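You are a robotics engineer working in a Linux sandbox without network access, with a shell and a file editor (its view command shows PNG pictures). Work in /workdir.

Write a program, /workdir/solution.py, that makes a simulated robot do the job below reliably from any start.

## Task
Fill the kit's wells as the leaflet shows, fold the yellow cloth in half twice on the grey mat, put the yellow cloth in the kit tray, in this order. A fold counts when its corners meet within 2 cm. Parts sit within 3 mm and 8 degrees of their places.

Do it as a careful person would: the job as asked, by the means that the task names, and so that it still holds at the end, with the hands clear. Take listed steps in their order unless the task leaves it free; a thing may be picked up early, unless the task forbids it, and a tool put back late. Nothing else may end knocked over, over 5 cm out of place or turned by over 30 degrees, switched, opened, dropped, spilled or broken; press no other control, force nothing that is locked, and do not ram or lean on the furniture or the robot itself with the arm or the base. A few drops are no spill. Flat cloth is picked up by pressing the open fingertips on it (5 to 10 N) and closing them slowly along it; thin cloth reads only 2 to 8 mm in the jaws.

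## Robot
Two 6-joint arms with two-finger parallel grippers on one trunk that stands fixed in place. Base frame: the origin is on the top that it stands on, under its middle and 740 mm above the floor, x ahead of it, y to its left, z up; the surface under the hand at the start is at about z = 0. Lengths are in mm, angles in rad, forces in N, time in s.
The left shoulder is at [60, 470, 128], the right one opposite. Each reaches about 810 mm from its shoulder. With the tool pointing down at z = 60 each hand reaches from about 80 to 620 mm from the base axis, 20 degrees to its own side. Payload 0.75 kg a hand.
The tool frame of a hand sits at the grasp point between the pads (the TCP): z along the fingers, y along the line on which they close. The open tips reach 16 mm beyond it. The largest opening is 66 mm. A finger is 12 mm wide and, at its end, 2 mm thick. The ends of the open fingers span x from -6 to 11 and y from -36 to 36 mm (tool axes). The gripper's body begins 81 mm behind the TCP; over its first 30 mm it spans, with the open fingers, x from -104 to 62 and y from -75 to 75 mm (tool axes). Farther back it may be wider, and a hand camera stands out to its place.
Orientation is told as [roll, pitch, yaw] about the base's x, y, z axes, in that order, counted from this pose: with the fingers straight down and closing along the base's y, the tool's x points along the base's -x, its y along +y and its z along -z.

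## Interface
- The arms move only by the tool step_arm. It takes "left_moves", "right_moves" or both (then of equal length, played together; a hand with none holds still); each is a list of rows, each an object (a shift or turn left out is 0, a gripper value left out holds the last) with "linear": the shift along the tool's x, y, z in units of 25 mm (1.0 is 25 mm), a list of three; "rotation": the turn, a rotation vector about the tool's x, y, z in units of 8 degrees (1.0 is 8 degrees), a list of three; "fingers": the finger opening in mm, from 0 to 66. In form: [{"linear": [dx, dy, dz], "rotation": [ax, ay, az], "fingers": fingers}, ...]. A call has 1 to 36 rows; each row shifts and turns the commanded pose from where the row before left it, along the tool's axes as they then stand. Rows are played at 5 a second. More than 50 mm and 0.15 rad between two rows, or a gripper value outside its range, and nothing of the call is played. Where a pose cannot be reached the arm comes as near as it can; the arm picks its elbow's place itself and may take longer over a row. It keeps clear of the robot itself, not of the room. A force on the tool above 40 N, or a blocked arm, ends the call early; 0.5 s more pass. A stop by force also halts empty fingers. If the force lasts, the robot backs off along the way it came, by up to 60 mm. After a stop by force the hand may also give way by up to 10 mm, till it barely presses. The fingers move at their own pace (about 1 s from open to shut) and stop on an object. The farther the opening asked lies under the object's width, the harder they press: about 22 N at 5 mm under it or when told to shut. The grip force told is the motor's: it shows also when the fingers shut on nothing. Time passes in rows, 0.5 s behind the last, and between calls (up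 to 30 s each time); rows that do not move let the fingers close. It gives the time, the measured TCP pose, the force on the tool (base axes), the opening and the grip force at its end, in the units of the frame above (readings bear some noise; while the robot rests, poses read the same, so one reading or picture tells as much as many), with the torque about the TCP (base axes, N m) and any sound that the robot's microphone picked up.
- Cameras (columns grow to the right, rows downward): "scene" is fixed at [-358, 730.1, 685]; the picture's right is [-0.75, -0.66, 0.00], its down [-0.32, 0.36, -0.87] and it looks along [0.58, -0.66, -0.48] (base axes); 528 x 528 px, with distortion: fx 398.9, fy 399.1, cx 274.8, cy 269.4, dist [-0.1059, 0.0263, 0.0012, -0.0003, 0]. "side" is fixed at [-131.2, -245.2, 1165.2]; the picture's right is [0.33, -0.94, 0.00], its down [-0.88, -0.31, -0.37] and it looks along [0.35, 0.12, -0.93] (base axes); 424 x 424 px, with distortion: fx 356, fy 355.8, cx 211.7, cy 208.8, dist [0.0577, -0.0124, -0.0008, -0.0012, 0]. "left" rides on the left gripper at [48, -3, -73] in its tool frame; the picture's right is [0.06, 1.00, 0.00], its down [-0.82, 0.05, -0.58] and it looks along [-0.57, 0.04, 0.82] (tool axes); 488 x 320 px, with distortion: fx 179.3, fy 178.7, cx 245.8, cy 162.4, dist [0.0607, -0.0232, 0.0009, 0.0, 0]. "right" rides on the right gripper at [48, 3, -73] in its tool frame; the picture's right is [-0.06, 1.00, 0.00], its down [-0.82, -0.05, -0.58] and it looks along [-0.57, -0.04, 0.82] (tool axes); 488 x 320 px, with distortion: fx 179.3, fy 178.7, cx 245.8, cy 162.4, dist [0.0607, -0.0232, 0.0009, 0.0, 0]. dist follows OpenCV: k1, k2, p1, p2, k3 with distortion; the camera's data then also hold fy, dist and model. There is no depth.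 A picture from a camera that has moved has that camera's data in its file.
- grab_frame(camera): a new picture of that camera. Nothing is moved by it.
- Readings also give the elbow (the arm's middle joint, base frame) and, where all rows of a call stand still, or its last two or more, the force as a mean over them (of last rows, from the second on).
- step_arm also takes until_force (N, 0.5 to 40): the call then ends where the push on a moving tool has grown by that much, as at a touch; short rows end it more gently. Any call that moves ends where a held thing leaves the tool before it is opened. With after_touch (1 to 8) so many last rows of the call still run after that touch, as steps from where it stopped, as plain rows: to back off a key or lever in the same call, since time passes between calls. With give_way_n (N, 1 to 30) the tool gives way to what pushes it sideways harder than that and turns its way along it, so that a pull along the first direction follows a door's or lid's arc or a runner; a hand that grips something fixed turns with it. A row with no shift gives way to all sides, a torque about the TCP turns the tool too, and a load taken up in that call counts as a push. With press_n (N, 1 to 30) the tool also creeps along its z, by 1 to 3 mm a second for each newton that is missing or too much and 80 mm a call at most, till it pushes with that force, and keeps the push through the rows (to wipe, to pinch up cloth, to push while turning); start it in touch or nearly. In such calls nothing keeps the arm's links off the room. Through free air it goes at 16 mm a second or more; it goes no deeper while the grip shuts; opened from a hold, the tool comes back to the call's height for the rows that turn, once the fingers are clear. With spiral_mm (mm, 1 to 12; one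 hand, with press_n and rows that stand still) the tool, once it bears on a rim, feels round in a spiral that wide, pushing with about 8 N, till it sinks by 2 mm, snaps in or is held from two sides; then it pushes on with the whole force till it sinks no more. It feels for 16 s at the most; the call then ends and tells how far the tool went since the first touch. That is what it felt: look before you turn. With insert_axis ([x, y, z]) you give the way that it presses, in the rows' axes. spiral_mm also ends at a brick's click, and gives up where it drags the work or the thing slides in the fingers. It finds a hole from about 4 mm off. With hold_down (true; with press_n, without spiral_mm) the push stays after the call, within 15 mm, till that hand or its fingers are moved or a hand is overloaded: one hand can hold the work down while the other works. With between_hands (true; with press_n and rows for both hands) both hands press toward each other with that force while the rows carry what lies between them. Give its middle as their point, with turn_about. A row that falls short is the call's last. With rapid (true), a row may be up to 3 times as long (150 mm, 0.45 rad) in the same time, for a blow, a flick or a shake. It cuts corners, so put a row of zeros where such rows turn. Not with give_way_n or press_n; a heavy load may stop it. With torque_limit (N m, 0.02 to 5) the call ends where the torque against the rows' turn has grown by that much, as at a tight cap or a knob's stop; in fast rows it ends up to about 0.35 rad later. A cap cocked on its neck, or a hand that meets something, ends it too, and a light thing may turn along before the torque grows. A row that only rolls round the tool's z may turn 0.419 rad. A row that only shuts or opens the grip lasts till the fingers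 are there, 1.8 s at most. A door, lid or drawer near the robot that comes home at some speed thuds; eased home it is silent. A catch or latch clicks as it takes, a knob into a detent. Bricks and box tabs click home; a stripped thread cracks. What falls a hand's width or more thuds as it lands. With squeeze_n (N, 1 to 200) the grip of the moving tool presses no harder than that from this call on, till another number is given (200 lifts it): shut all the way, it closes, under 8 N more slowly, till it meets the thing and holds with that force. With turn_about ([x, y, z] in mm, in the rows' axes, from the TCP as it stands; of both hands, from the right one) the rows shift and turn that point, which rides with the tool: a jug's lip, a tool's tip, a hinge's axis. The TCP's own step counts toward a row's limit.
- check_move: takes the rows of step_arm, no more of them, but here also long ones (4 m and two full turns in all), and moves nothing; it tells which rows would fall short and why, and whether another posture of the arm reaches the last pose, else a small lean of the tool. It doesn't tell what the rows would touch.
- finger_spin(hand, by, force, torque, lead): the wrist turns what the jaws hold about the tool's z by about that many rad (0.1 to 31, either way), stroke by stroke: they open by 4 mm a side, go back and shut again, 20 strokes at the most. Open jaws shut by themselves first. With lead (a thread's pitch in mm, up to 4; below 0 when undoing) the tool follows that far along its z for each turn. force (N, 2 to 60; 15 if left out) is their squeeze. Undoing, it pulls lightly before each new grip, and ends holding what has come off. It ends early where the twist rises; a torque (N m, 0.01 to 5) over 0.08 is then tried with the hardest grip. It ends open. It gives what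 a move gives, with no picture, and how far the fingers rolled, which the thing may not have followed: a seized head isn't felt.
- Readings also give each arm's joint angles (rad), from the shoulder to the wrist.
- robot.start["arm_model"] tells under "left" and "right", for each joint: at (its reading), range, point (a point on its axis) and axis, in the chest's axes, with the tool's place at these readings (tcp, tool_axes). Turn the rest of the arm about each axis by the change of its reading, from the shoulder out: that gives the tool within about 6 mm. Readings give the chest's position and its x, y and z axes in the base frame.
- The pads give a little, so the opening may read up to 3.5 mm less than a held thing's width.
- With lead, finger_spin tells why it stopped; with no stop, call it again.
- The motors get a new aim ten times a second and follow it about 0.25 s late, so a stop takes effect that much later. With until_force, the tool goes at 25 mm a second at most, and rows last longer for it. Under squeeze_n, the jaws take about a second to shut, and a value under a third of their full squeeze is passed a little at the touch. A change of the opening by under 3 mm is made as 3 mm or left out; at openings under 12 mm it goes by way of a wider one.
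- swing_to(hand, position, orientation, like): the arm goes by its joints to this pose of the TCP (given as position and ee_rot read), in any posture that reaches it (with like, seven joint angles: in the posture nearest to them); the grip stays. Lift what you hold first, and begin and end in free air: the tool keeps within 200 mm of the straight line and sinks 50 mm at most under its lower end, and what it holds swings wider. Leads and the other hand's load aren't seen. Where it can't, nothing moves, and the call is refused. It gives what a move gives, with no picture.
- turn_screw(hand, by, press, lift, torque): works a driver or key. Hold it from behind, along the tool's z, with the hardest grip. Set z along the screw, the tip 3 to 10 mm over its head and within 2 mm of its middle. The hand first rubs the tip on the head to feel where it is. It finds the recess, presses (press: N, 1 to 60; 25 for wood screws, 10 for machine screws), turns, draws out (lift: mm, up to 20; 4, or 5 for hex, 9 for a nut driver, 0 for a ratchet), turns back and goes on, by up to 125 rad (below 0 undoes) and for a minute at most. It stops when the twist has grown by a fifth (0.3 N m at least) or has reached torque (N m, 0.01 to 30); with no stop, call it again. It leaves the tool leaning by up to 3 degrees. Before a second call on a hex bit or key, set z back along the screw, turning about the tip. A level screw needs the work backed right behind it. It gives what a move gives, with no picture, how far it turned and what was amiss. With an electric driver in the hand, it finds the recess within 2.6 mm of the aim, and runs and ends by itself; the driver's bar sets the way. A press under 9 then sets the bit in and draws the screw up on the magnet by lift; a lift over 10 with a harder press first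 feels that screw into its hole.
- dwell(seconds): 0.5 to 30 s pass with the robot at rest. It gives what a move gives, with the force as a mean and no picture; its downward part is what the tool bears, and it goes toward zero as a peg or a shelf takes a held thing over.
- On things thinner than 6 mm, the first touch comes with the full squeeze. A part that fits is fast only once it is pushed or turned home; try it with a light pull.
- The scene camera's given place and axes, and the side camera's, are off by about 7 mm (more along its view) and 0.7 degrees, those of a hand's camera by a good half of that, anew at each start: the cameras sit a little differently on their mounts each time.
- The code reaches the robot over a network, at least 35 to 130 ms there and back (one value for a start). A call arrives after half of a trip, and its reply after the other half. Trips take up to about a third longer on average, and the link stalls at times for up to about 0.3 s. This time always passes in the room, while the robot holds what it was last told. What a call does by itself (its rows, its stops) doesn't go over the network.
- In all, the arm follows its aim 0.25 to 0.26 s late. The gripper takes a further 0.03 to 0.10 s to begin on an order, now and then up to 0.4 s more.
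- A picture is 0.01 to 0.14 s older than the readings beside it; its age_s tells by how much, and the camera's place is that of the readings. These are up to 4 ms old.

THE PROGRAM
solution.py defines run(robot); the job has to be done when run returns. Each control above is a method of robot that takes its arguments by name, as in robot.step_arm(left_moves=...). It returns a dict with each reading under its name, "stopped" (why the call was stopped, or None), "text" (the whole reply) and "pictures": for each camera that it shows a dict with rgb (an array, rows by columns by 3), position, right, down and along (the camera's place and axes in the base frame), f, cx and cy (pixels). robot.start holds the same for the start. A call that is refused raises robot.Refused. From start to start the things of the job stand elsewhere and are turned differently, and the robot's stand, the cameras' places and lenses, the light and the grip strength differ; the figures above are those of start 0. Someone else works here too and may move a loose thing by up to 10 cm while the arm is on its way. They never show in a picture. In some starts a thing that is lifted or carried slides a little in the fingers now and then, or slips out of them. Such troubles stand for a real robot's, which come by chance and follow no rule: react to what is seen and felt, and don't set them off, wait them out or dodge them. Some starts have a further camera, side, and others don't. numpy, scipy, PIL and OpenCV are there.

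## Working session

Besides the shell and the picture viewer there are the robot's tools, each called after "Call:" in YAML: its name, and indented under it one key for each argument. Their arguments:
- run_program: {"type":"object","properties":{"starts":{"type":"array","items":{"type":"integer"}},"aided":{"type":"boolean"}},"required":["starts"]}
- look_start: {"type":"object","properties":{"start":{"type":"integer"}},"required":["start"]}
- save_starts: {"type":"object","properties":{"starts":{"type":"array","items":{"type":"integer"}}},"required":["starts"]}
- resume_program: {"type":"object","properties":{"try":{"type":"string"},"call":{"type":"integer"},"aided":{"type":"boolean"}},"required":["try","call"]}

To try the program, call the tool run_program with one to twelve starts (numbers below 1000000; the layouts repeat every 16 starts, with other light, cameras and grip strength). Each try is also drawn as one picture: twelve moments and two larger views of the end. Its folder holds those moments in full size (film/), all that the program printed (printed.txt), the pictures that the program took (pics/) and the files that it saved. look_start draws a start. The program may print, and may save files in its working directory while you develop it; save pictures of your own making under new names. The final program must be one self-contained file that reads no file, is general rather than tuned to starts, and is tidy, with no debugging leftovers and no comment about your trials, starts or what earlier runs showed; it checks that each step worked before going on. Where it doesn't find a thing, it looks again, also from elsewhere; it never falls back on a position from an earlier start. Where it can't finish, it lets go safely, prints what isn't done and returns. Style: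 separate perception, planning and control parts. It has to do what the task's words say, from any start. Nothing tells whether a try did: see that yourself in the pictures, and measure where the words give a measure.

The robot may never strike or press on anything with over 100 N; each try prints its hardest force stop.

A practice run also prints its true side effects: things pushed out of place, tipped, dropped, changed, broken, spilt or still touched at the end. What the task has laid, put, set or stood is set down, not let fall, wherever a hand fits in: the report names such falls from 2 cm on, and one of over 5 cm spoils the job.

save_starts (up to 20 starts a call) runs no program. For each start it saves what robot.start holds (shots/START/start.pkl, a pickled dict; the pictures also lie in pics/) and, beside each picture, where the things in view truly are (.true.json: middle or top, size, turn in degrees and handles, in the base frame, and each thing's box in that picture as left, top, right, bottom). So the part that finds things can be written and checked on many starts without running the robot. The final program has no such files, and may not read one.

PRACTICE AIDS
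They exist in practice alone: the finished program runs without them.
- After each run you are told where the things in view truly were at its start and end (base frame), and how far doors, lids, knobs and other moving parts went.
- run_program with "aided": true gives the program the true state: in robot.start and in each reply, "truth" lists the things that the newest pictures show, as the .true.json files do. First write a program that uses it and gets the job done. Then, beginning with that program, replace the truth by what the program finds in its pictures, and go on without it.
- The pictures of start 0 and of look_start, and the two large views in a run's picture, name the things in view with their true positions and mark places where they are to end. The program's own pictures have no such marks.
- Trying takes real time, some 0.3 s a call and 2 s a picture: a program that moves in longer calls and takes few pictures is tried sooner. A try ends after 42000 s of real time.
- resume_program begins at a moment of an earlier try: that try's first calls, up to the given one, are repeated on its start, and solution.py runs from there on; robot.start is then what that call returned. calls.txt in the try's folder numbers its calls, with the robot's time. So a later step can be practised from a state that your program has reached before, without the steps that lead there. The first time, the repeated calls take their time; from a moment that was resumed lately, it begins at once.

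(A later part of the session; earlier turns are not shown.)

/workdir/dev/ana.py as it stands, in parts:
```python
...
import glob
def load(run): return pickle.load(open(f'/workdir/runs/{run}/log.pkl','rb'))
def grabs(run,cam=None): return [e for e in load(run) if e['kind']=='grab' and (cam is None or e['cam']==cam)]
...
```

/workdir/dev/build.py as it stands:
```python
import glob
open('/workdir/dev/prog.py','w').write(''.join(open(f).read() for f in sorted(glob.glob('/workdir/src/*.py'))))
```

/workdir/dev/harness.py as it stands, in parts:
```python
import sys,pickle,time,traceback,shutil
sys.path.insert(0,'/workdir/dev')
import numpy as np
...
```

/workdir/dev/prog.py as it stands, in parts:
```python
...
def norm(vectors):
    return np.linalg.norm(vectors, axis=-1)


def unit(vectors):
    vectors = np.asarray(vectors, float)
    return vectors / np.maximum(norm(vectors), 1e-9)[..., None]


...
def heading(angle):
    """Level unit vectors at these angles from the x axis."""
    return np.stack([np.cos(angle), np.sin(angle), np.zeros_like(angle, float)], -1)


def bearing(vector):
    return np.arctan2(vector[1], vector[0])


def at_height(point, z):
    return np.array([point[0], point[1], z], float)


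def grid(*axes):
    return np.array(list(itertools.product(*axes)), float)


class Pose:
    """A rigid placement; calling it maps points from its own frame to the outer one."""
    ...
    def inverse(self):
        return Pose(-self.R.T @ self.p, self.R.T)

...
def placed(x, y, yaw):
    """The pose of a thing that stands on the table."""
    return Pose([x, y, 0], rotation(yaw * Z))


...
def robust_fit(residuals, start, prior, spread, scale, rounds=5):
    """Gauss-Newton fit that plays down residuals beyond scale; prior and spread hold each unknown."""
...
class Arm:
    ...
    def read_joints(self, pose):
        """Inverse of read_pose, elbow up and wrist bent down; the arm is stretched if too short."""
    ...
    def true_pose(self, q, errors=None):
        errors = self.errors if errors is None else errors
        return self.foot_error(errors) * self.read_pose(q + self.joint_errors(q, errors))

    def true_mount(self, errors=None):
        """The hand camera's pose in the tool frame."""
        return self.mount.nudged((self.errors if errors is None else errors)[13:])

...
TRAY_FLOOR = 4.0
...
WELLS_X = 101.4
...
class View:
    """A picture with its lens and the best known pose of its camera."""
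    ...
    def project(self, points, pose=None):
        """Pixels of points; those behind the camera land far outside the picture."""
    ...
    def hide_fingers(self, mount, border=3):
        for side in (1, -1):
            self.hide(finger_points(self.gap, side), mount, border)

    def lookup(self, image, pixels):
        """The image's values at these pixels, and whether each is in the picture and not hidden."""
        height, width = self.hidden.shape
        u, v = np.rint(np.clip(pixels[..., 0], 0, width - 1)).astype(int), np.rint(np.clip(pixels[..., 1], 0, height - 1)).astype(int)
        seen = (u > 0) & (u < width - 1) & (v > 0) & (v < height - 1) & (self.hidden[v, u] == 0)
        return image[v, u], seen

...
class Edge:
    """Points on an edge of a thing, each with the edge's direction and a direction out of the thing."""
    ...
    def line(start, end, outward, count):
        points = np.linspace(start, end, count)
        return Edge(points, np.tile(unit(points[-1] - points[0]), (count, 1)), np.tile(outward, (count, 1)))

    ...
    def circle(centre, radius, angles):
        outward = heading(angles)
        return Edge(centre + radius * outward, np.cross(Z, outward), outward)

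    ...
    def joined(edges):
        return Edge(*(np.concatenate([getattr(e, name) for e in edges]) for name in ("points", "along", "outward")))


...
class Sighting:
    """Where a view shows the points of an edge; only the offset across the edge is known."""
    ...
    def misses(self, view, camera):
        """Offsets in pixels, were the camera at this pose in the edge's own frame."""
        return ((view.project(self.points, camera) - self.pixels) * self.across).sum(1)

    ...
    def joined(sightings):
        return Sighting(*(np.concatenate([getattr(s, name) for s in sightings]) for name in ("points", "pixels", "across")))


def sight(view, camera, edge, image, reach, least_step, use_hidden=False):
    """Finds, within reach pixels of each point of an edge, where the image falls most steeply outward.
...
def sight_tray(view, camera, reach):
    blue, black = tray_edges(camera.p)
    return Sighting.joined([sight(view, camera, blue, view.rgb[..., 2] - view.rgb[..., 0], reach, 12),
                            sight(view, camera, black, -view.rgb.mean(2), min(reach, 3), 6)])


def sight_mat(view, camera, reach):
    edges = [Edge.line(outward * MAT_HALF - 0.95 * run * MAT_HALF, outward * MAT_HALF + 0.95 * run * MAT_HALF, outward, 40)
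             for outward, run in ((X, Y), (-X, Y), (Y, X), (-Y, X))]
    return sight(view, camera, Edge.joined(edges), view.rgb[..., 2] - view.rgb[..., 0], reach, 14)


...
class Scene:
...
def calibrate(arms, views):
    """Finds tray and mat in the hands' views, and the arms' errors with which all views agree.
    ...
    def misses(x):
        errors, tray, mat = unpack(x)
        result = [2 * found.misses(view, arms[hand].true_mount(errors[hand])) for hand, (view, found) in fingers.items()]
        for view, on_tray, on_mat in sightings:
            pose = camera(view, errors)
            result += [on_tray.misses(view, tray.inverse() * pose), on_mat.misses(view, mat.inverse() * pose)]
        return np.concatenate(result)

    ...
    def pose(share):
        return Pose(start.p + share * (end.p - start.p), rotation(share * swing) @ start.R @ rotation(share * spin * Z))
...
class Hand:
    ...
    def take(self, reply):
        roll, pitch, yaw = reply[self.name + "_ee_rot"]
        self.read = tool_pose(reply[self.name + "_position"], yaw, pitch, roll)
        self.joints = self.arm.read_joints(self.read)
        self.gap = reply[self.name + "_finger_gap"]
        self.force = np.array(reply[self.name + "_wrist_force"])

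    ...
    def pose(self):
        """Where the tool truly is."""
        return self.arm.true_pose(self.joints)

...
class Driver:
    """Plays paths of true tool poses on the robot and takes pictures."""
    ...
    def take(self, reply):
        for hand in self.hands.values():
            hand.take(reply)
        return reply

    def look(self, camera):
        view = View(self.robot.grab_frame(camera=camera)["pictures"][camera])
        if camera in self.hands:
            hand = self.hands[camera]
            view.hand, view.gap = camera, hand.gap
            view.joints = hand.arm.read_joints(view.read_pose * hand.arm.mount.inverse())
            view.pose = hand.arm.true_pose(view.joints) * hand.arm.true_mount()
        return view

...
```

View /workdir/runs/008_start2/film.png

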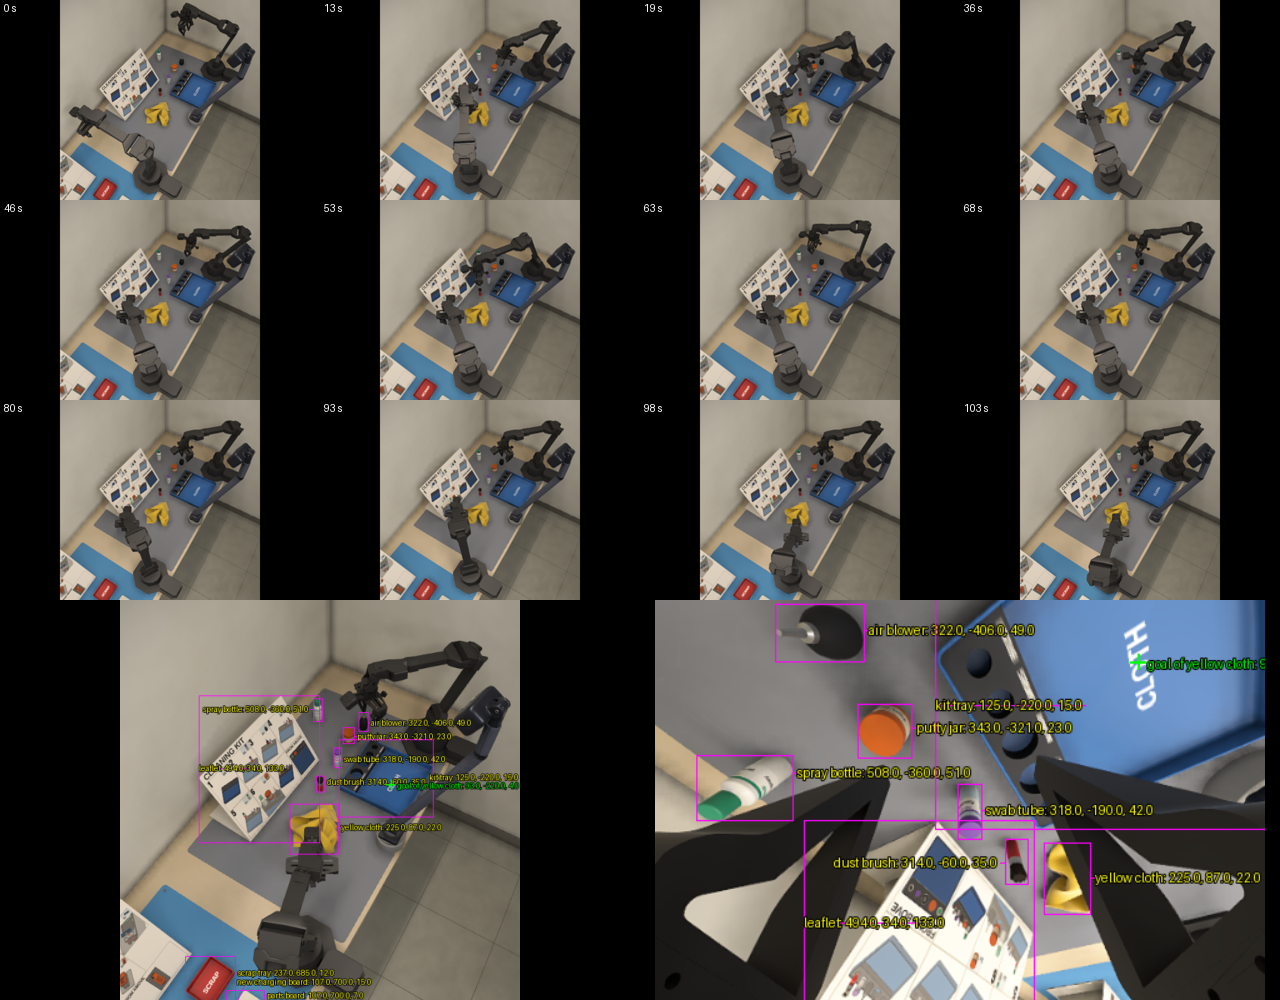

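```bash
cd /workdir && cat > dev/an.py <<'E'
import sys,pickle,glob
sys.path.insert(0,'/workdir/dev')
import numpy as np, cv2
from prog import *
import prog as P
np.set_printoptions(precision=1,suppress=True,linewidth=200)
def load(run): 
    return pickle.load(open(glob.glob(f'/workdir/runs/{run}*/log.pkl')[0] if 'start' not in run else f'/workdir/runs/{run}/log.pkl','rb'))
def sheet(ims,cols,path='/tmp/s.png',scale=1,labels=None):
    ims=[np.clip(i,0,255).astype(np.uint8) for i in ims]
    ims=[np.dstack([i]*3) if i.ndim==2 else i for i in ims]
    if scale!=1: ims=[cv2.resize(i,None,fx=scale,fy=scale,interpolation=cv2.INTER_CUBIC if scale>1 else cv2.INTER_AREA) for i in ims]
    h=max(i.shape[0] for i in ims); w=max(i.shape[1] for i in ims); rows=-(-len(ims)//cols)
    S=np.zeros((rows*h,cols*w,3),np.uint8)
    for k,i in enumerate(ims):
        i=i.copy()
        if labels: cv2.putText(i,str(labels[k]),(3,14),0,0.45,(255,0,255),1)
        S[k//cols*h:k//cols*h+i.shape[0],k%cols*w:k%cols*w+i.shape[1]]=i
    cv2.imwrite(path,S[...,::-1])
def dots(im,px,col=(255,0,0),s=1,r=1):
    for p in np.reshape(px,(-1,2)):
        if abs(p).max()<5000: cv2.circle(im,tuple(int(round(v*16)) for v in ((p+.5)*s-.5)),int(r*16),col,-1,cv2.LINE_AA,4)
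def big(v,s): return cv2.resize(np.clip(v.rgb,0,255).astype(np.uint8),None,fx=s,fy=s,interpolation=cv2.INTER_CUBIC)
def grabs(L,cam=None):
    return [(i,c) for i,c in enumerate(L['calls']) if c['name']=='grab_frame' and (cam is None or c['kw']['camera']==cam)]
E
python3 - <<'E'
import sys; sys.path.insert(0,'/workdir/dev')
from an import *
L=load('008_start2')
V=L['keep']['views']
sheet([v.rgb for n,c,v in V],3,labels=[n for n,c,v in V])
E
```

```text
(no output)
```

View /tmp/s.png

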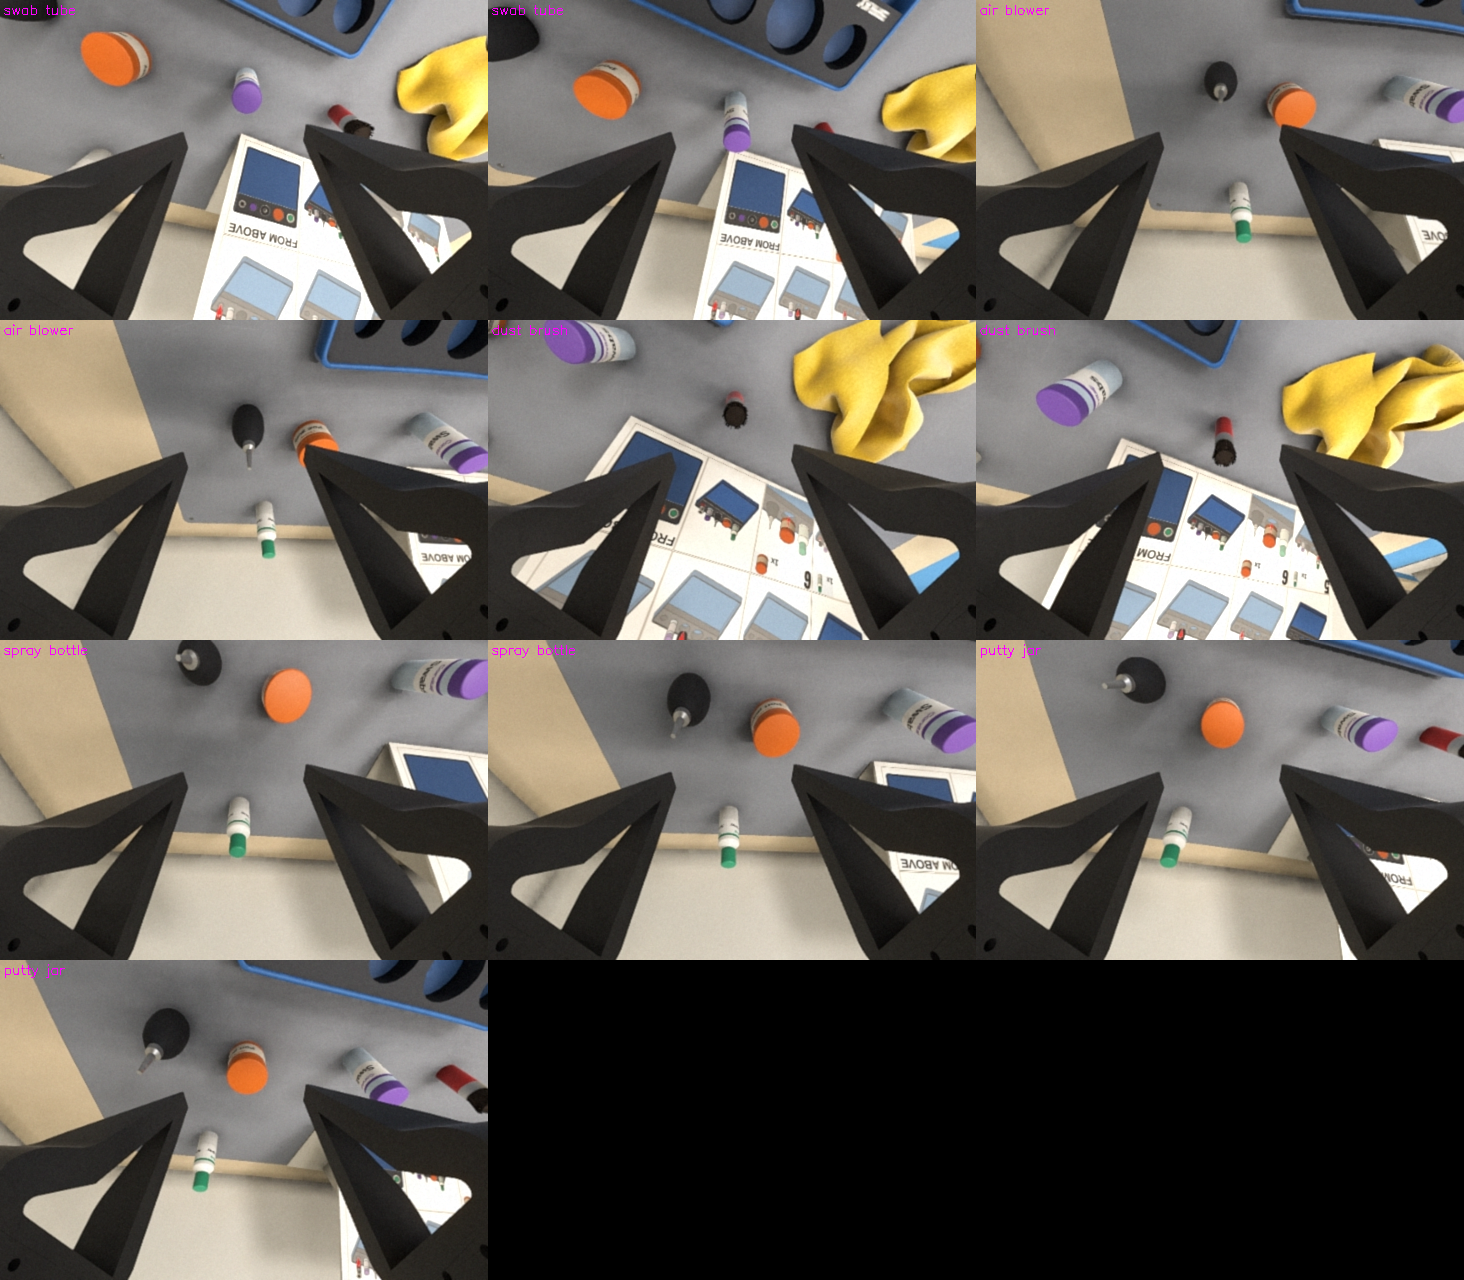

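```bash
cd /workdir && cat > /tmp/a.py <<'E'
import sys; sys.path.insert(0,'/workdir/dev')
from an import *
L=load('008_start2')
V=L['keep']['views']; scene=L['keep']['scene']
T=L['calls'][0]['truth']
off=scene.tray*placed(125,-220,0).inverse()
ims=[];lab=[]
for part in PARTS:
    c=off(at_height(T[part.name]['centre'],0)); print(part.name,T[part.name]['size'],c)
    cand=[]
    for n,_,v in V:
        px,seen=v.project(c+np.array([[0,0,0],[0,0,T[part.name]['size'][2]]])),None
        if (px>5).all() and (px<[483,150 if part.name!='spray bottle' else 300]).all():
            d=c+40*Z-v.pose.p; cand.append((norm(d[:2])/norm(d)**1.3,v))
    cand.sort(key=lambda a:-a[0])
    for _,v in cand[:3]:
        d=unit((c-v.pose.p)*[1,1,0]); s=np.cross(d,Z)
        u,z=np.meshgrid(np.arange(-35,35,.25),np.arange(125,-25,-.25))
        px=v.project(c+u[...,None]*s+z[...,None]*Z).astype(np.float32)
        im=cv2.remap(v.rgb,px[...,0],px[...,1],cv2.INTER_CUBIC).clip(0,255).astype(np.uint8)
        for zz in range(0,110,10): cv2.line(im,(135,(125-zz)*4),(145,(125-zz)*4),(255,255,0),1); 
        for uu in(-20,-10,10,20): cv2.line(im,(140+4*uu,0),(140+4*uu,600),(0,255,255),1) if 0 else [cv2.circle(im,(140+4*uu,(125-zz)*4),1,(0,255,255),-1) for zz in range(0,110,10)]
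        ims.append(im); e=c+40*Z-v.pose.p; lab.append(f'{np.degrees(np.arctan2(-e[2],norm(e[:2]))):.0f}')
sheet(ims,8,labels=lab,scale=.8)
E
python3 /tmp/a.py
```

```text
swab tube [27.0, 27.0, 84.0] [ 313.6 -188.8    0. ]
air blower [38.0, 38.0, 98.0] [ 315.2 -404.8    0. ]
dust brush [23.0, 23.0, 70.0] [311.  -58.8   0. ]
spray bottle [33.0, 33.0, 102.0] [ 501.7 -360.9    0. ]
putty jar [45.0, 45.0, 46.0] [ 337.1 -320.1    0. ]
```

View /tmp/s.png

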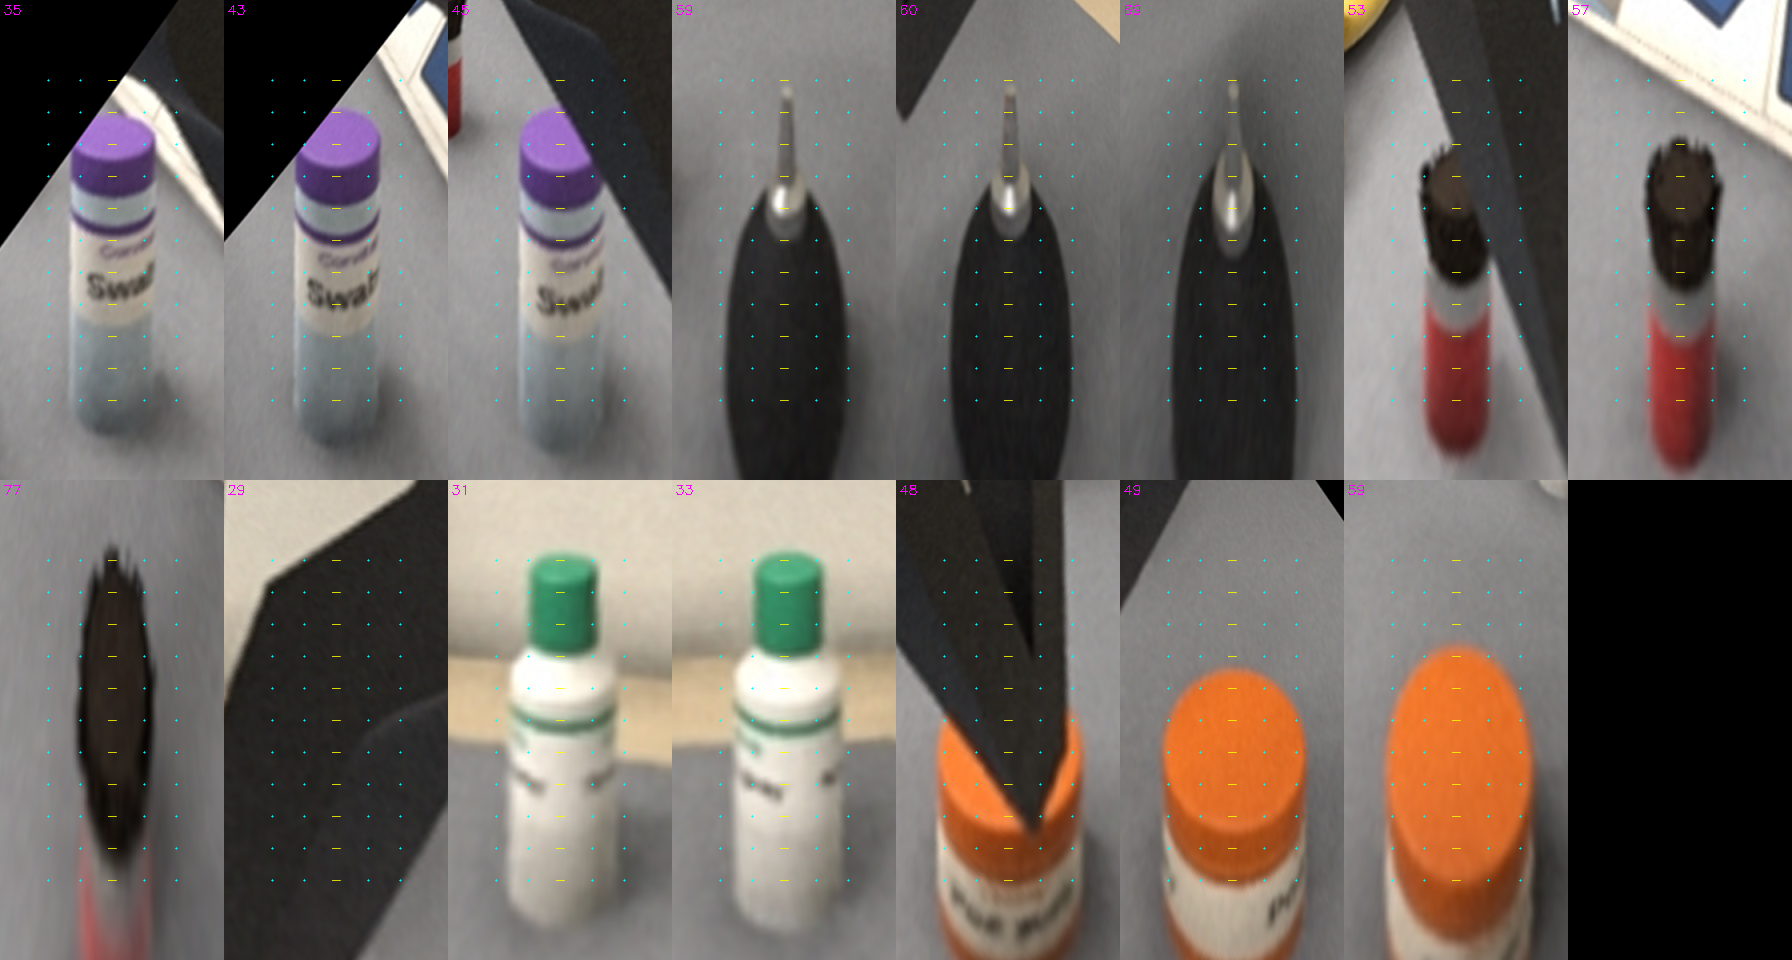

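```bash
cd /workdir
cat > src/20_parts.py <<'E'


@dataclass(eq=False)
class Part:
    """A round part of the kit and its well.

    The profile runs from the foot up: height, radius, and the colour of the band below that height.
    The mark is the colour by which the part is found.
    """
    name: str
    well_y: float
    well_radius: float
    grip_height: float
    mark: str
    profile: list

    def __post_init__(self):
        self.heights, self.radii = np.array([ring[:2] for ring in self.profile], float).T
        self.height, self.radius = self.heights[-1], self.radii.max()
        self.well = Pose([WELLS_X, self.well_y, TRAY_FLOOR])

    def radius_at(self, z):
        return np.interp(z, self.heights, self.radii, left=0, right=0)

    def surface(self, levels=8, spokes=12):
        z, angle = grid(np.linspace(0, self.height, levels), np.arange(spokes) * 2 * np.pi / spokes).T
        return self.radius_at(z)[:, None] * heading(angle) + z[:, None] * Z


# In the order of the leaflet's steps.
PARTS = [
    Part("swab tube", -57.7, 13.73, 70, "purple",
         [(0, 12, None), (1.5, 13, None), (73.9, 13, None), (74, 13.5, None), (84, 13.3, "purple")]),
    Part("air blower", -9.6, 19.85, 76, "dark",
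         [(0, 9, "dark"), (4, 12.3, "dark"), (10, 15.7, "dark"), (18, 18.2, "dark"), (28, 19, "dark"), (38, 18, "dark"),
          (47, 15.2, "dark"), (54, 11.5, "dark"), (60, 6.2, "dark"), (68, 6, None), (72, 2.6, None), (98, 1.7, None)]),
    Part("dust brush", -99.5, 11.16, 50, "red",
         [(0, 9, "red"), (2, 10.2, "red"), (34, 10.2, "red"), (47, 10, None), (69, 11.3, "dark")]),
    Part("spray bottle", 98.7, 17.28, 61, "green",
         [(0, 15, None), (2, 16.5, None), (66, 16.5, None), (76, 9, None), (76.1, 10.5, None), (101, 10.3, "green")]),
    Part("putty jar", 45.5, 22.95, 46, "orange",
         [(0, 21, "orange"), (1.5, 22, "orange"), (10, 22, "orange"), (33, 22, None), (46, 22.3, "orange")]),
]
E
cat > src/40_find_parts.py <<'E'


# ======================================================================================
# Perception: the kit's parts
# ======================================================================================

def part_edges(part, eye):
    """The outline and the rims of a part that show from a point in its frame."""
    facing, distance, edges = bearing(eye), max(norm(eye[:2]), 1e-6), []
    for (z0, r0, _), (z1, r1, _) in zip(part.profile, part.profile[1:]):
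        cosine = (r0 + (r1 - r0) / (z1 - z0) * (eye[2] - z0)) / distance
        if z1 - z0 > 3 and abs(cosine) < 1:
            for outward in heading(facing + np.array([1, -1]) * np.arccos(cosine)):
                foot, head = r0 * outward + z0 * Z, r1 * outward + z1 * Z
                normal = outward * (z1 - z0) + Z * (r0 - r1)
                edges.append(Edge.line(0.85 * foot + 0.15 * head, 0.15 * foot + 0.85 * head, normal, 2 + int((z1 - z0) / 5)))
    colours = [ring[2] for ring in part.profile]
    for index, (z, radius, colour) in enumerate(part.profile):
        if radius > 8 and (index in (0, len(colours) - 1) or colours[index + 1] != colour):
            spread = np.pi if index == len(colours) - 1 else 1.3
            edges.append(Edge.circle(z * Z, radius, facing + np.linspace(-spread, spread, int(6 * spread), endpoint=False)))
    edge = Edge.joined(edges)
    ray = edge.points[:, None] + unit(eye - edge.points)[:, None] * np.arange(1.0, 110, 2)[:, None]
    shown = (norm(ray[..., :2]) > part.radius_at(ray[..., 2]) - 0.6).all(1)
    return Edge(edge.points[shown], edge.along[shown], edge.outward[shown])
E
python3 dev/build.py; cat > /tmp/a.py <<'E'
import sys; sys.path.insert(0,'/workdir/dev')
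from an import *
L=load('008_start2')
V=L['keep']['views']; scene=L['keep']['scene']; arms=L['keep']['arms']
T=L['calls'][0]['truth']
off=scene.tray*placed(125,-220,0).inverse()
ims=[]
for part in PARTS:
    c=off(at_height(T[part.name]['centre'],0)); pose=Pose(c)
    cand=[]
    for n,_,v in V:
        v.hide_fingers(arms['right'].true_mount())
        px=v.project(c+np.array([[0,0,0],[0,0,part.height]]))
        if v.lookup(v.hidden,px)[1].all(): cand.append((norm(v.pose.p-c),v))
    cand.sort(key=lambda a:a[0])
    for _,v in cand[:5]:
        cam=pose.inverse()*v.pose; e=part_edges(part,cam.p); px=v.project(e.points,cam)
        s=4; im=big(v,s); dots(im,px,(0,255,0),s,1.2)
        m=((px.max(0)+px.min(0))/2*s).astype(int); im=np.pad(im,((170,170),(170,170),(0,0)))
        ims.append(im[m[1]+20:m[1]+320,m[0]:m[0]+340])
sheet(ims,5)
E
python3 /tmp/a.py
```

```text
(no output)
```

View /tmp/s.png

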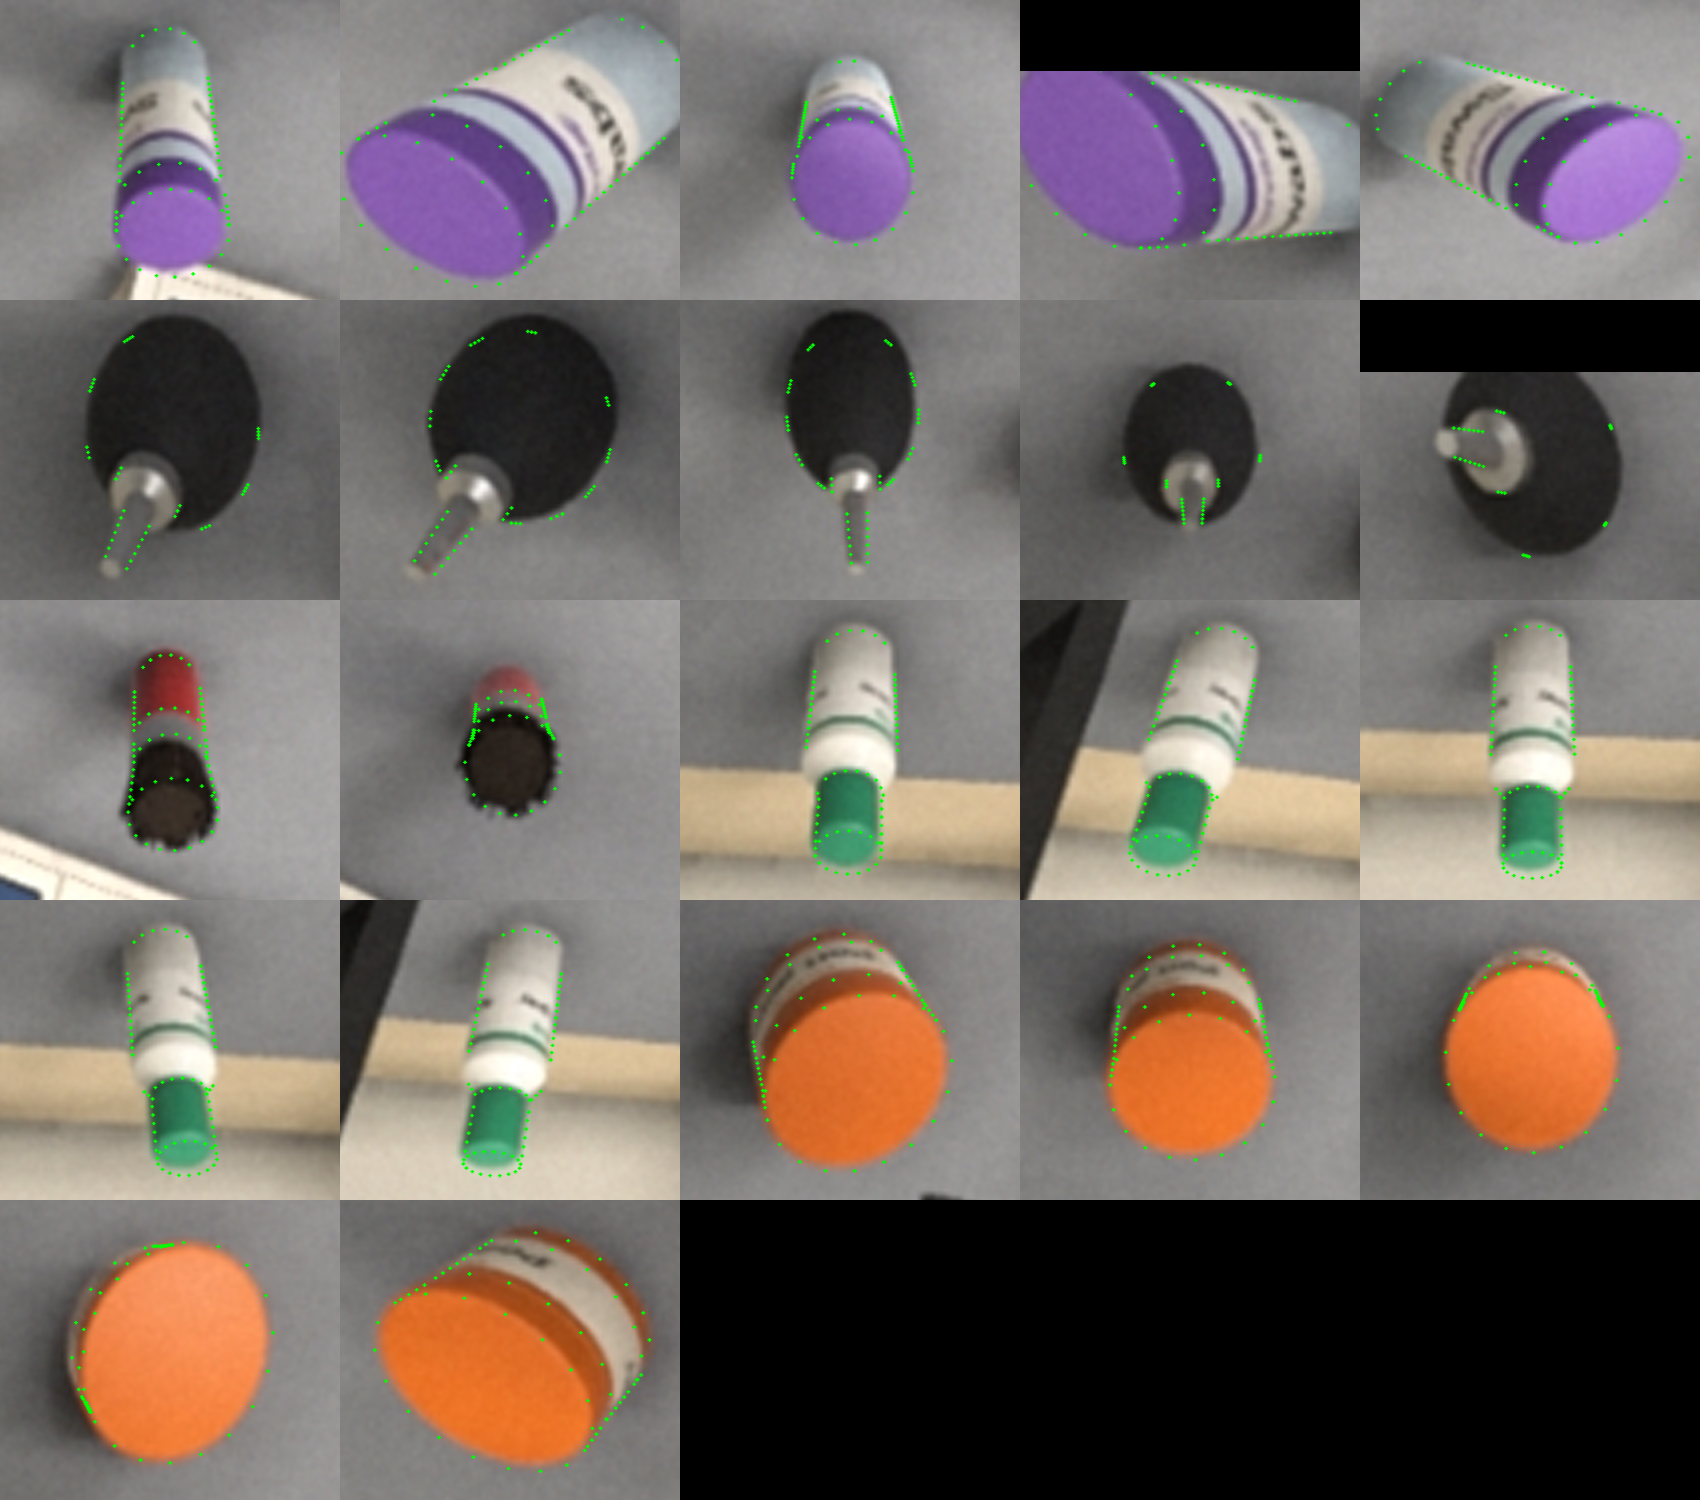

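```bash
cd /workdir && cat > src/40_find_parts.py <<'E'


# ======================================================================================
# Perception: the kit's parts
# ======================================================================================

def part_edges(part, eye):
    """The outline and the rims of a part that show from a point in its frame."""
    heights, radii = np.r_[0, part.heights, part.height], np.r_[0, part.radii, 0]
    colours = ["foot"] + [ring[2] for ring in part.profile[1:]] + ["top"]
    normals = unit(np.c_[np.diff(heights), -np.diff(radii)])
    facing, distance, edges = bearing(eye), max(norm(eye[:2]), 1e-6), []
    needed = radii[:-1] * normals[:, 0] + (heights[:-1] - eye[2]) * normals[:, 1]
    angles = (np.arange(24) + 0.5) * np.pi / 12
    in_front = distance * normals[:, :1] * np.cos(angles) > needed[:, None]
    for band in range(1, len(normals)):
        z, radius, (out, up) = heights[band], radii[band], normals[band]
        marked = radius > 8 and colours[band - 1] != colours[band]
        ring = Edge.circle(z * Z, radius, facing + angles[(in_front[band - 1] != in_front[band]) | (marked & in_front[band])])
        middle = normals[band - 1] + normals[band]
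        edges.append(Edge(ring.points, ring.along, middle[0] * ring.outward + middle[1] * Z))
        length = heights[band + 1] - z
        if length > 7 and abs(needed[band]) < distance * out:
            for side in heading(facing + np.array([1, -1]) * np.arccos(needed[band] / (distance * out))):
                foot, head = radius * side + z * Z, radii[band + 1] * side + heights[band + 1] * Z
                edges.append(Edge.line(foot + 2 * unit(head - foot), head - 2 * unit(head - foot), out * side + up * Z, int(1 + length / 5)))
    edge = Edge.joined(edges)
    ray = edge.points[:, None] + unit(eye - edge.points)[:, None] * np.arange(1.0, 110, 2)[:, None]
    shown = (norm(ray[..., :2]) > part.radius_at(ray[..., 2]) - 0.3).all(1)
    return Edge(edge.points[shown], edge.along[shown], edge.outward[shown])
E
python3 dev/build.py; cat > dev/profile.py <<'E'
import sys; sys.path.insert(0,'/workdir/dev')
from an import *
L=load('008_start2')
V=L['keep']['views']; scene=L['keep']['scene']; arms=L['keep']['arms']
T=L['calls'][0]['truth']
off=scene.tray*placed(125,-220,0).inverse()
def ell(p):
    a,zc,bl,bu,rc,z1,z2,rn,H,rt=p
    zs=[0,3,7,12,18,24,30,36,42,47,52,56]
    f=lambda z: a*np.sqrt(max(1-((z-zc)/(bl if z<zc else bu))**2,.01))
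    zt=zc+bu*np.sqrt(1-(rc/a)**2)
    return [(z*zt/60,f(z*zt/60),'dark') for z in zs]+[(zt,rc,'dark'),(z1,rc,None),(z2,rn,None),(H,rt,None)]
M={'swab tube':(lambda p:[(0,p[0]-1,None),(1,p[0],None),(p[1],p[0],None),(p[1]+.1,p[2],None),(p[3],p[2],'purple')],[13,74,13.3,84]),
'air blower':(ell,[19,26,34,34,6.2,68,72,2.6,98,1.7]),
'dust brush':(lambda p:[(0,p[0]-1,'red'),(1,p[0],'red'),(p[1],p[0],'red'),(p[2],p[3],None),(p[4],p[5],'dark')],[10.2,34,47,10,69,11.3]),
'spray bottle':(lambda p:[(0,p[0]-1,None),(1,p[0],None),(p[1],p[0],None),(p[2],p[3],None),(p[4],p[3],'green')],[16.5,66,76,10.4,101]),
'putty jar':(lambda p:[(0,p[0]-1,'orange'),(1,p[0],'orange'),(p[1],p[0],'orange'),(p[2],p[0],None),(p[3],p[4],'orange')],[22,10,33,46,22.3])}
ims=[]
for part in PARTS:
    c=off(at_height(T[part.name]['centre'],0)); f,p0=M[part.name]
    cand=[]
    for n,_,v in V:
        v.hide_fingers(arms['right'].true_mount())
        px=v.project(c+np.array([[0,0,0],[0,0,part.height]]))
        if v.lookup(v.hidden,px)[1].any(): cand.append((norm(v.pose.p-c),v))
    cand.sort(key=lambda a:a[0]); vs=[v for _,v in cand]
    x=np.r_[c[:2],p0]; x0=x.copy()
    mk=lambda x: Part(part.name,0,0,0,'',f(x[2:]))
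    for reach in (4,3,2.5,2,2,2):
        pose=placed(x[0],x[1],0); pt=mk(x); S=[]
        for v in vs:
            cam=pose.inverse()*v.pose; S.append(sight(v,cam,part_edges(pt,cam.p),v.rgb,reach,14))
        # points move with the profile: by vertex-relative coordinates
        def warp(pts,q):
            u=np.interp(pts[:,2],pt.heights,np.arange(len(pt.heights))); i=np.arange(len(pt.heights))
            return unit(pts*[1,1,0])*np.interp(u,i,q.radii)[:,None]+np.interp(u,i,q.heights)[:,None]*Z
        def res(x):
            q=mk(x); pose=placed(x[0],x[1],0)
            return np.concatenate([Sighting(warp(s.points,q),s.pixels,s.across).misses(v,pose.inverse()*v.pose) for s,v in zip(S,vs)])
        x=robust_fit(res,x,x0,np.r_[3,3,np.full(len(p0),2.)],.4,3)
    print(part.name,x[:2]-c[:2],np.round(x[2:],2).tolist(),round(np.median(abs(res(x))),2),len(res(x)))
    if 'blower' in part.name: print([(round(a,1),round(b,1)) for a,b,_ in np.array(f(x[2:]),object)])
    pose=placed(x[0],x[1],0); pt=mk(x)
    for v in vs[:5]:
        cam=pose.inverse()*v.pose; e=part_edges(pt,cam.p); px=v.project(e.points,cam)
        s=4; im=big(v,s); dots(im,px,(0,255,0),s,1.2)
        m=((px.max(0)+px.min(0))/2*s).astype(int); im=np.pad(im,((170,170),(170,170),(0,0)))
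        ims.append(im[m[1]+20:m[1]+320,m[0]:m[0]+340])
sheet(ims,5,scale=.8)
E
mv dev/profile.py dev/proffit.py; python3 dev/proffit.py
```

```text
swab tube [ 0.  -0.1] [13.12, 70.83, 12.99, 82.56] 0.32 588
air blower [-0.  -0.6] [19.22, 20.68, 38.49, 38.13, 6.07, 66.9, 71.69, 2.99, 96.34, 1.41] 0.28 338
[(np.float64(0.0), np.float64(16.2)), (np.float64(2.8), np.float64(17.0)), (np.float64(6.6), np.float64(17.9)), (np.float64(11.4), np.float64(18.7)), (np.float64(17.1), np.float64(19.1)), (np.float64(22.7), np.float64(19.2)), (np.float64(28.4), np.float64(18.8)), (np.float64(34.1), np.float64(18.0)), (np.float64(39.8), np.float64(16.6)), (np.float64(44.5), np.float64(15.0)), (np.float64(49.3), np.float64(12.7)), (np.float64(53.1), np.float64(10.1)), (np.float64(56.9), np.float64(6.1)), (np.float64(66.9), np.float64(6.1)), (np.float64(71.7), np.float64(3.0)), (np.float64(96.3), np.float64(1.4))]
dust brush [ 0.1 -0.9] [9.99, 36.69, 49.52, 9.49, 68.13, 11.75] 0.26 232
spray bottle [-1. -1.] [16.6, 64.38, 75.75, 10.53, 98.13] 0.22 521
putty jar [ 0.  -0.5] [21.93, 7.66, 29.0, 43.69, 22.0] 0.23 459
```

View /tmp/s.png

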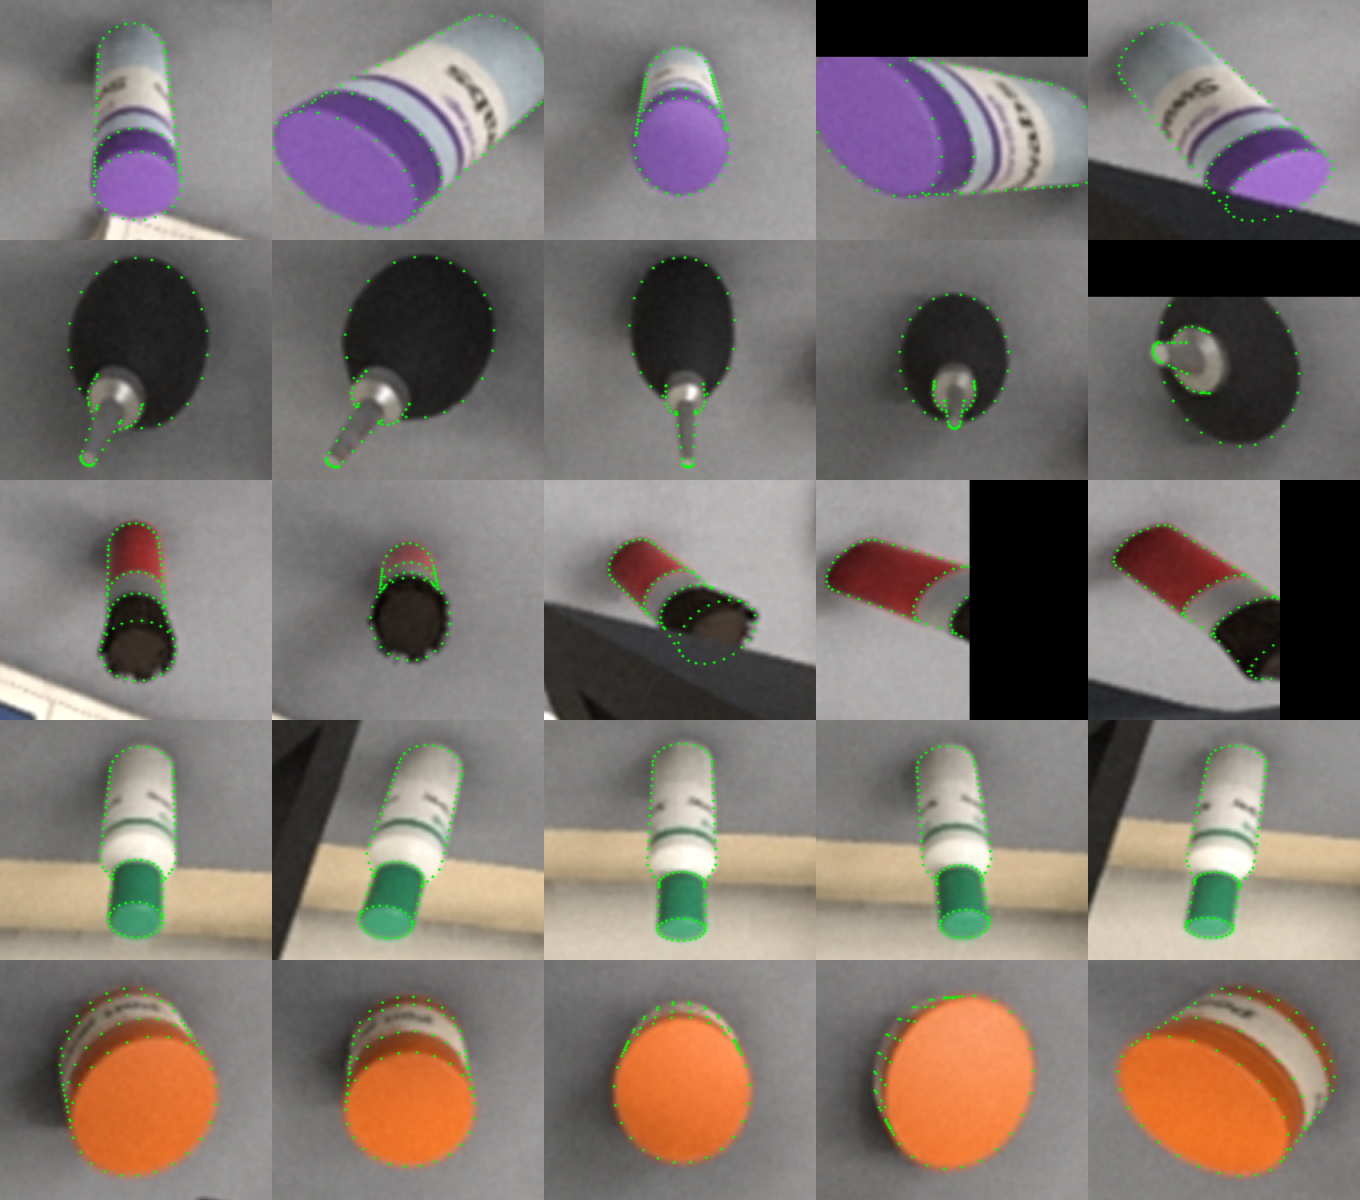

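```bash
cd /workdir && cat >> dev/an.py <<'E'
def rebuild(L,upto=None):
    """driver + hand views from a log"""
    class R: start=L['calls'][0]['reply']
    d=Driver(R()); views=[]; mounts={'left':[],'right':[]}
    for i,c in enumerate(L['calls'][:upto]):
        if c['name']=='grab_frame':
            cam=c['kw']['camera']; v=View(c['reply']['pictures'][cam]); v.index=i; v.truth=c['truth']
            if cam in d.hands:
                h=d.hands[cam]; v.hand=cam; v.gap=h.gap; mounts[cam].append(h.read.inverse()*v.read_pose); views.append(v)
        elif 'left_position' in c['reply']: d.take(c['reply'])
    for n,a in d.arms.items():
        if mounts[n]: a.mount=Pose(np.mean([m.p for m in mounts[n]],0),Rotation.from_matrix([m.R for m in mounts[n]]).mean().as_matrix())
    for v in views: a=d.arms[v.hand]; v.joints=a.read_joints(v.read_pose*a.mount.inverse())
    return d,views
E
cat > /tmp/a.py <<'E'
import sys,time; sys.path.insert(0,'/workdir/dev')
from an import *
L=load('008_start2'); d,views=rebuild(L); t=time.time()
print(L['calls'][0]['truth']['kit tray'],L['calls'][0]['truth']['grey mat'])
scene,miss=calibrate(d.arms,views); print(time.time()-t,miss)
arms=d.arms; n=19
S=[(v,sight_tray(v,scene.tray.inverse()*v.pose,2.5),sight_mat(v,scene.mat.inverse()*v.pose,2.5)) for v in views]
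def warp(p,t):
    p=p.copy(); z=p[:,2]
    rim=abs(z-30)<.01; foot=abs(z)<.01; front=abs(p[:,0]-FOAM_FRONT)<.01; well=(abs(z-FOAM_TOP)<.01)&~front
    p[rim]=p[rim]*[1+t[0]/134,1+t[1]/128,1]+[0,0,t[2]]
    p[foot]=p[foot]*[1+t[3]/134,1+t[4]/128,1]+[0,0,t[5]]
    p[well]=p[well]*[1,1+t[6]/100,1]+[t[7],0,t[8]]
    p[front]+=[t[9],0,t[10]]
    return p
def res(x):
    E=dict(zip(arms,x[:38].reshape(2,19))); tray=placed(*x[38:41]); mat=placed(*x[41:44]); t=x[44:55]; m=x[55:58]; out=[]
    for v,a,b in S:
        cam=arms[v.hand].true_pose(v.joints,E[v.hand])*arms[v.hand].true_mount(E[v.hand])
        out+=[Sighting(warp(a.points,t),a.pixels,a.across).misses(v,tray.inverse()*cam),Sighting(b.points*[1+m[0]/305,1+m[1]/455,1]+[0,0,m[2]],b.pixels,b.across).misses(v,mat.inverse()*cam)]
    return np.concatenate(out)
x0=np.r_[arms['left'].errors,arms['right'].errors,scene.tray.p[:2],scene.tray.yaw,scene.mat.p[:2],scene.mat.yaw,np.zeros(14)]
sp=np.r_[Arm.ERROR_SPREAD,Arm.ERROR_SPREAD,50,50,.2,50,50,.2,np.full(14,5.)]; sp[46]=1e-3
pr=x0.copy(); pr[:38]=0
x=robust_fit(res,x0,pr,sp,.3,5)
print(np.median(abs(res(x0))),np.median(abs(res(x)))); np.set_printoptions(precision=2)
print('rim',x[44:47],'foot',x[47:50],'well',x[50:53],'front',x[53:55],'mat',x[55:])
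for k,h in enumerate(arms):
    print(h,[ (arms[h].true_pose(v.joints,x[19*k:19*k+19])*arms[h].true_mount(x[19*k:19*k+19])).p[2].round(1)-v.pose.p[2].round(1) for v in views if v.hand==h][:8])
ims=[]
for v,a,b in S[:16:2][2:5]+S[1:16:2][2:5]:
    im=big(v,1); dots(im,a.pixels,(255,0,0)); dots(im,b.pixels,(0,255,0)); im[v.hidden>0]=im[v.hidden>0]//2+[60,0,60]; ims.append(im)
sheet(ims,3)
E
python3 /tmp/a.py
```

```text
Traceback (most recent call last):
  File "/tmp/a.py", line 4, in <module>
    print(L['calls'][0]['truth']['kit tray'],L['calls'][0]['truth']['grey mat'])
                                             ~~~~~~~~~~~~~~~~~~~~~~^^^^^^^^^^^^
KeyError: 'grey mat'
```

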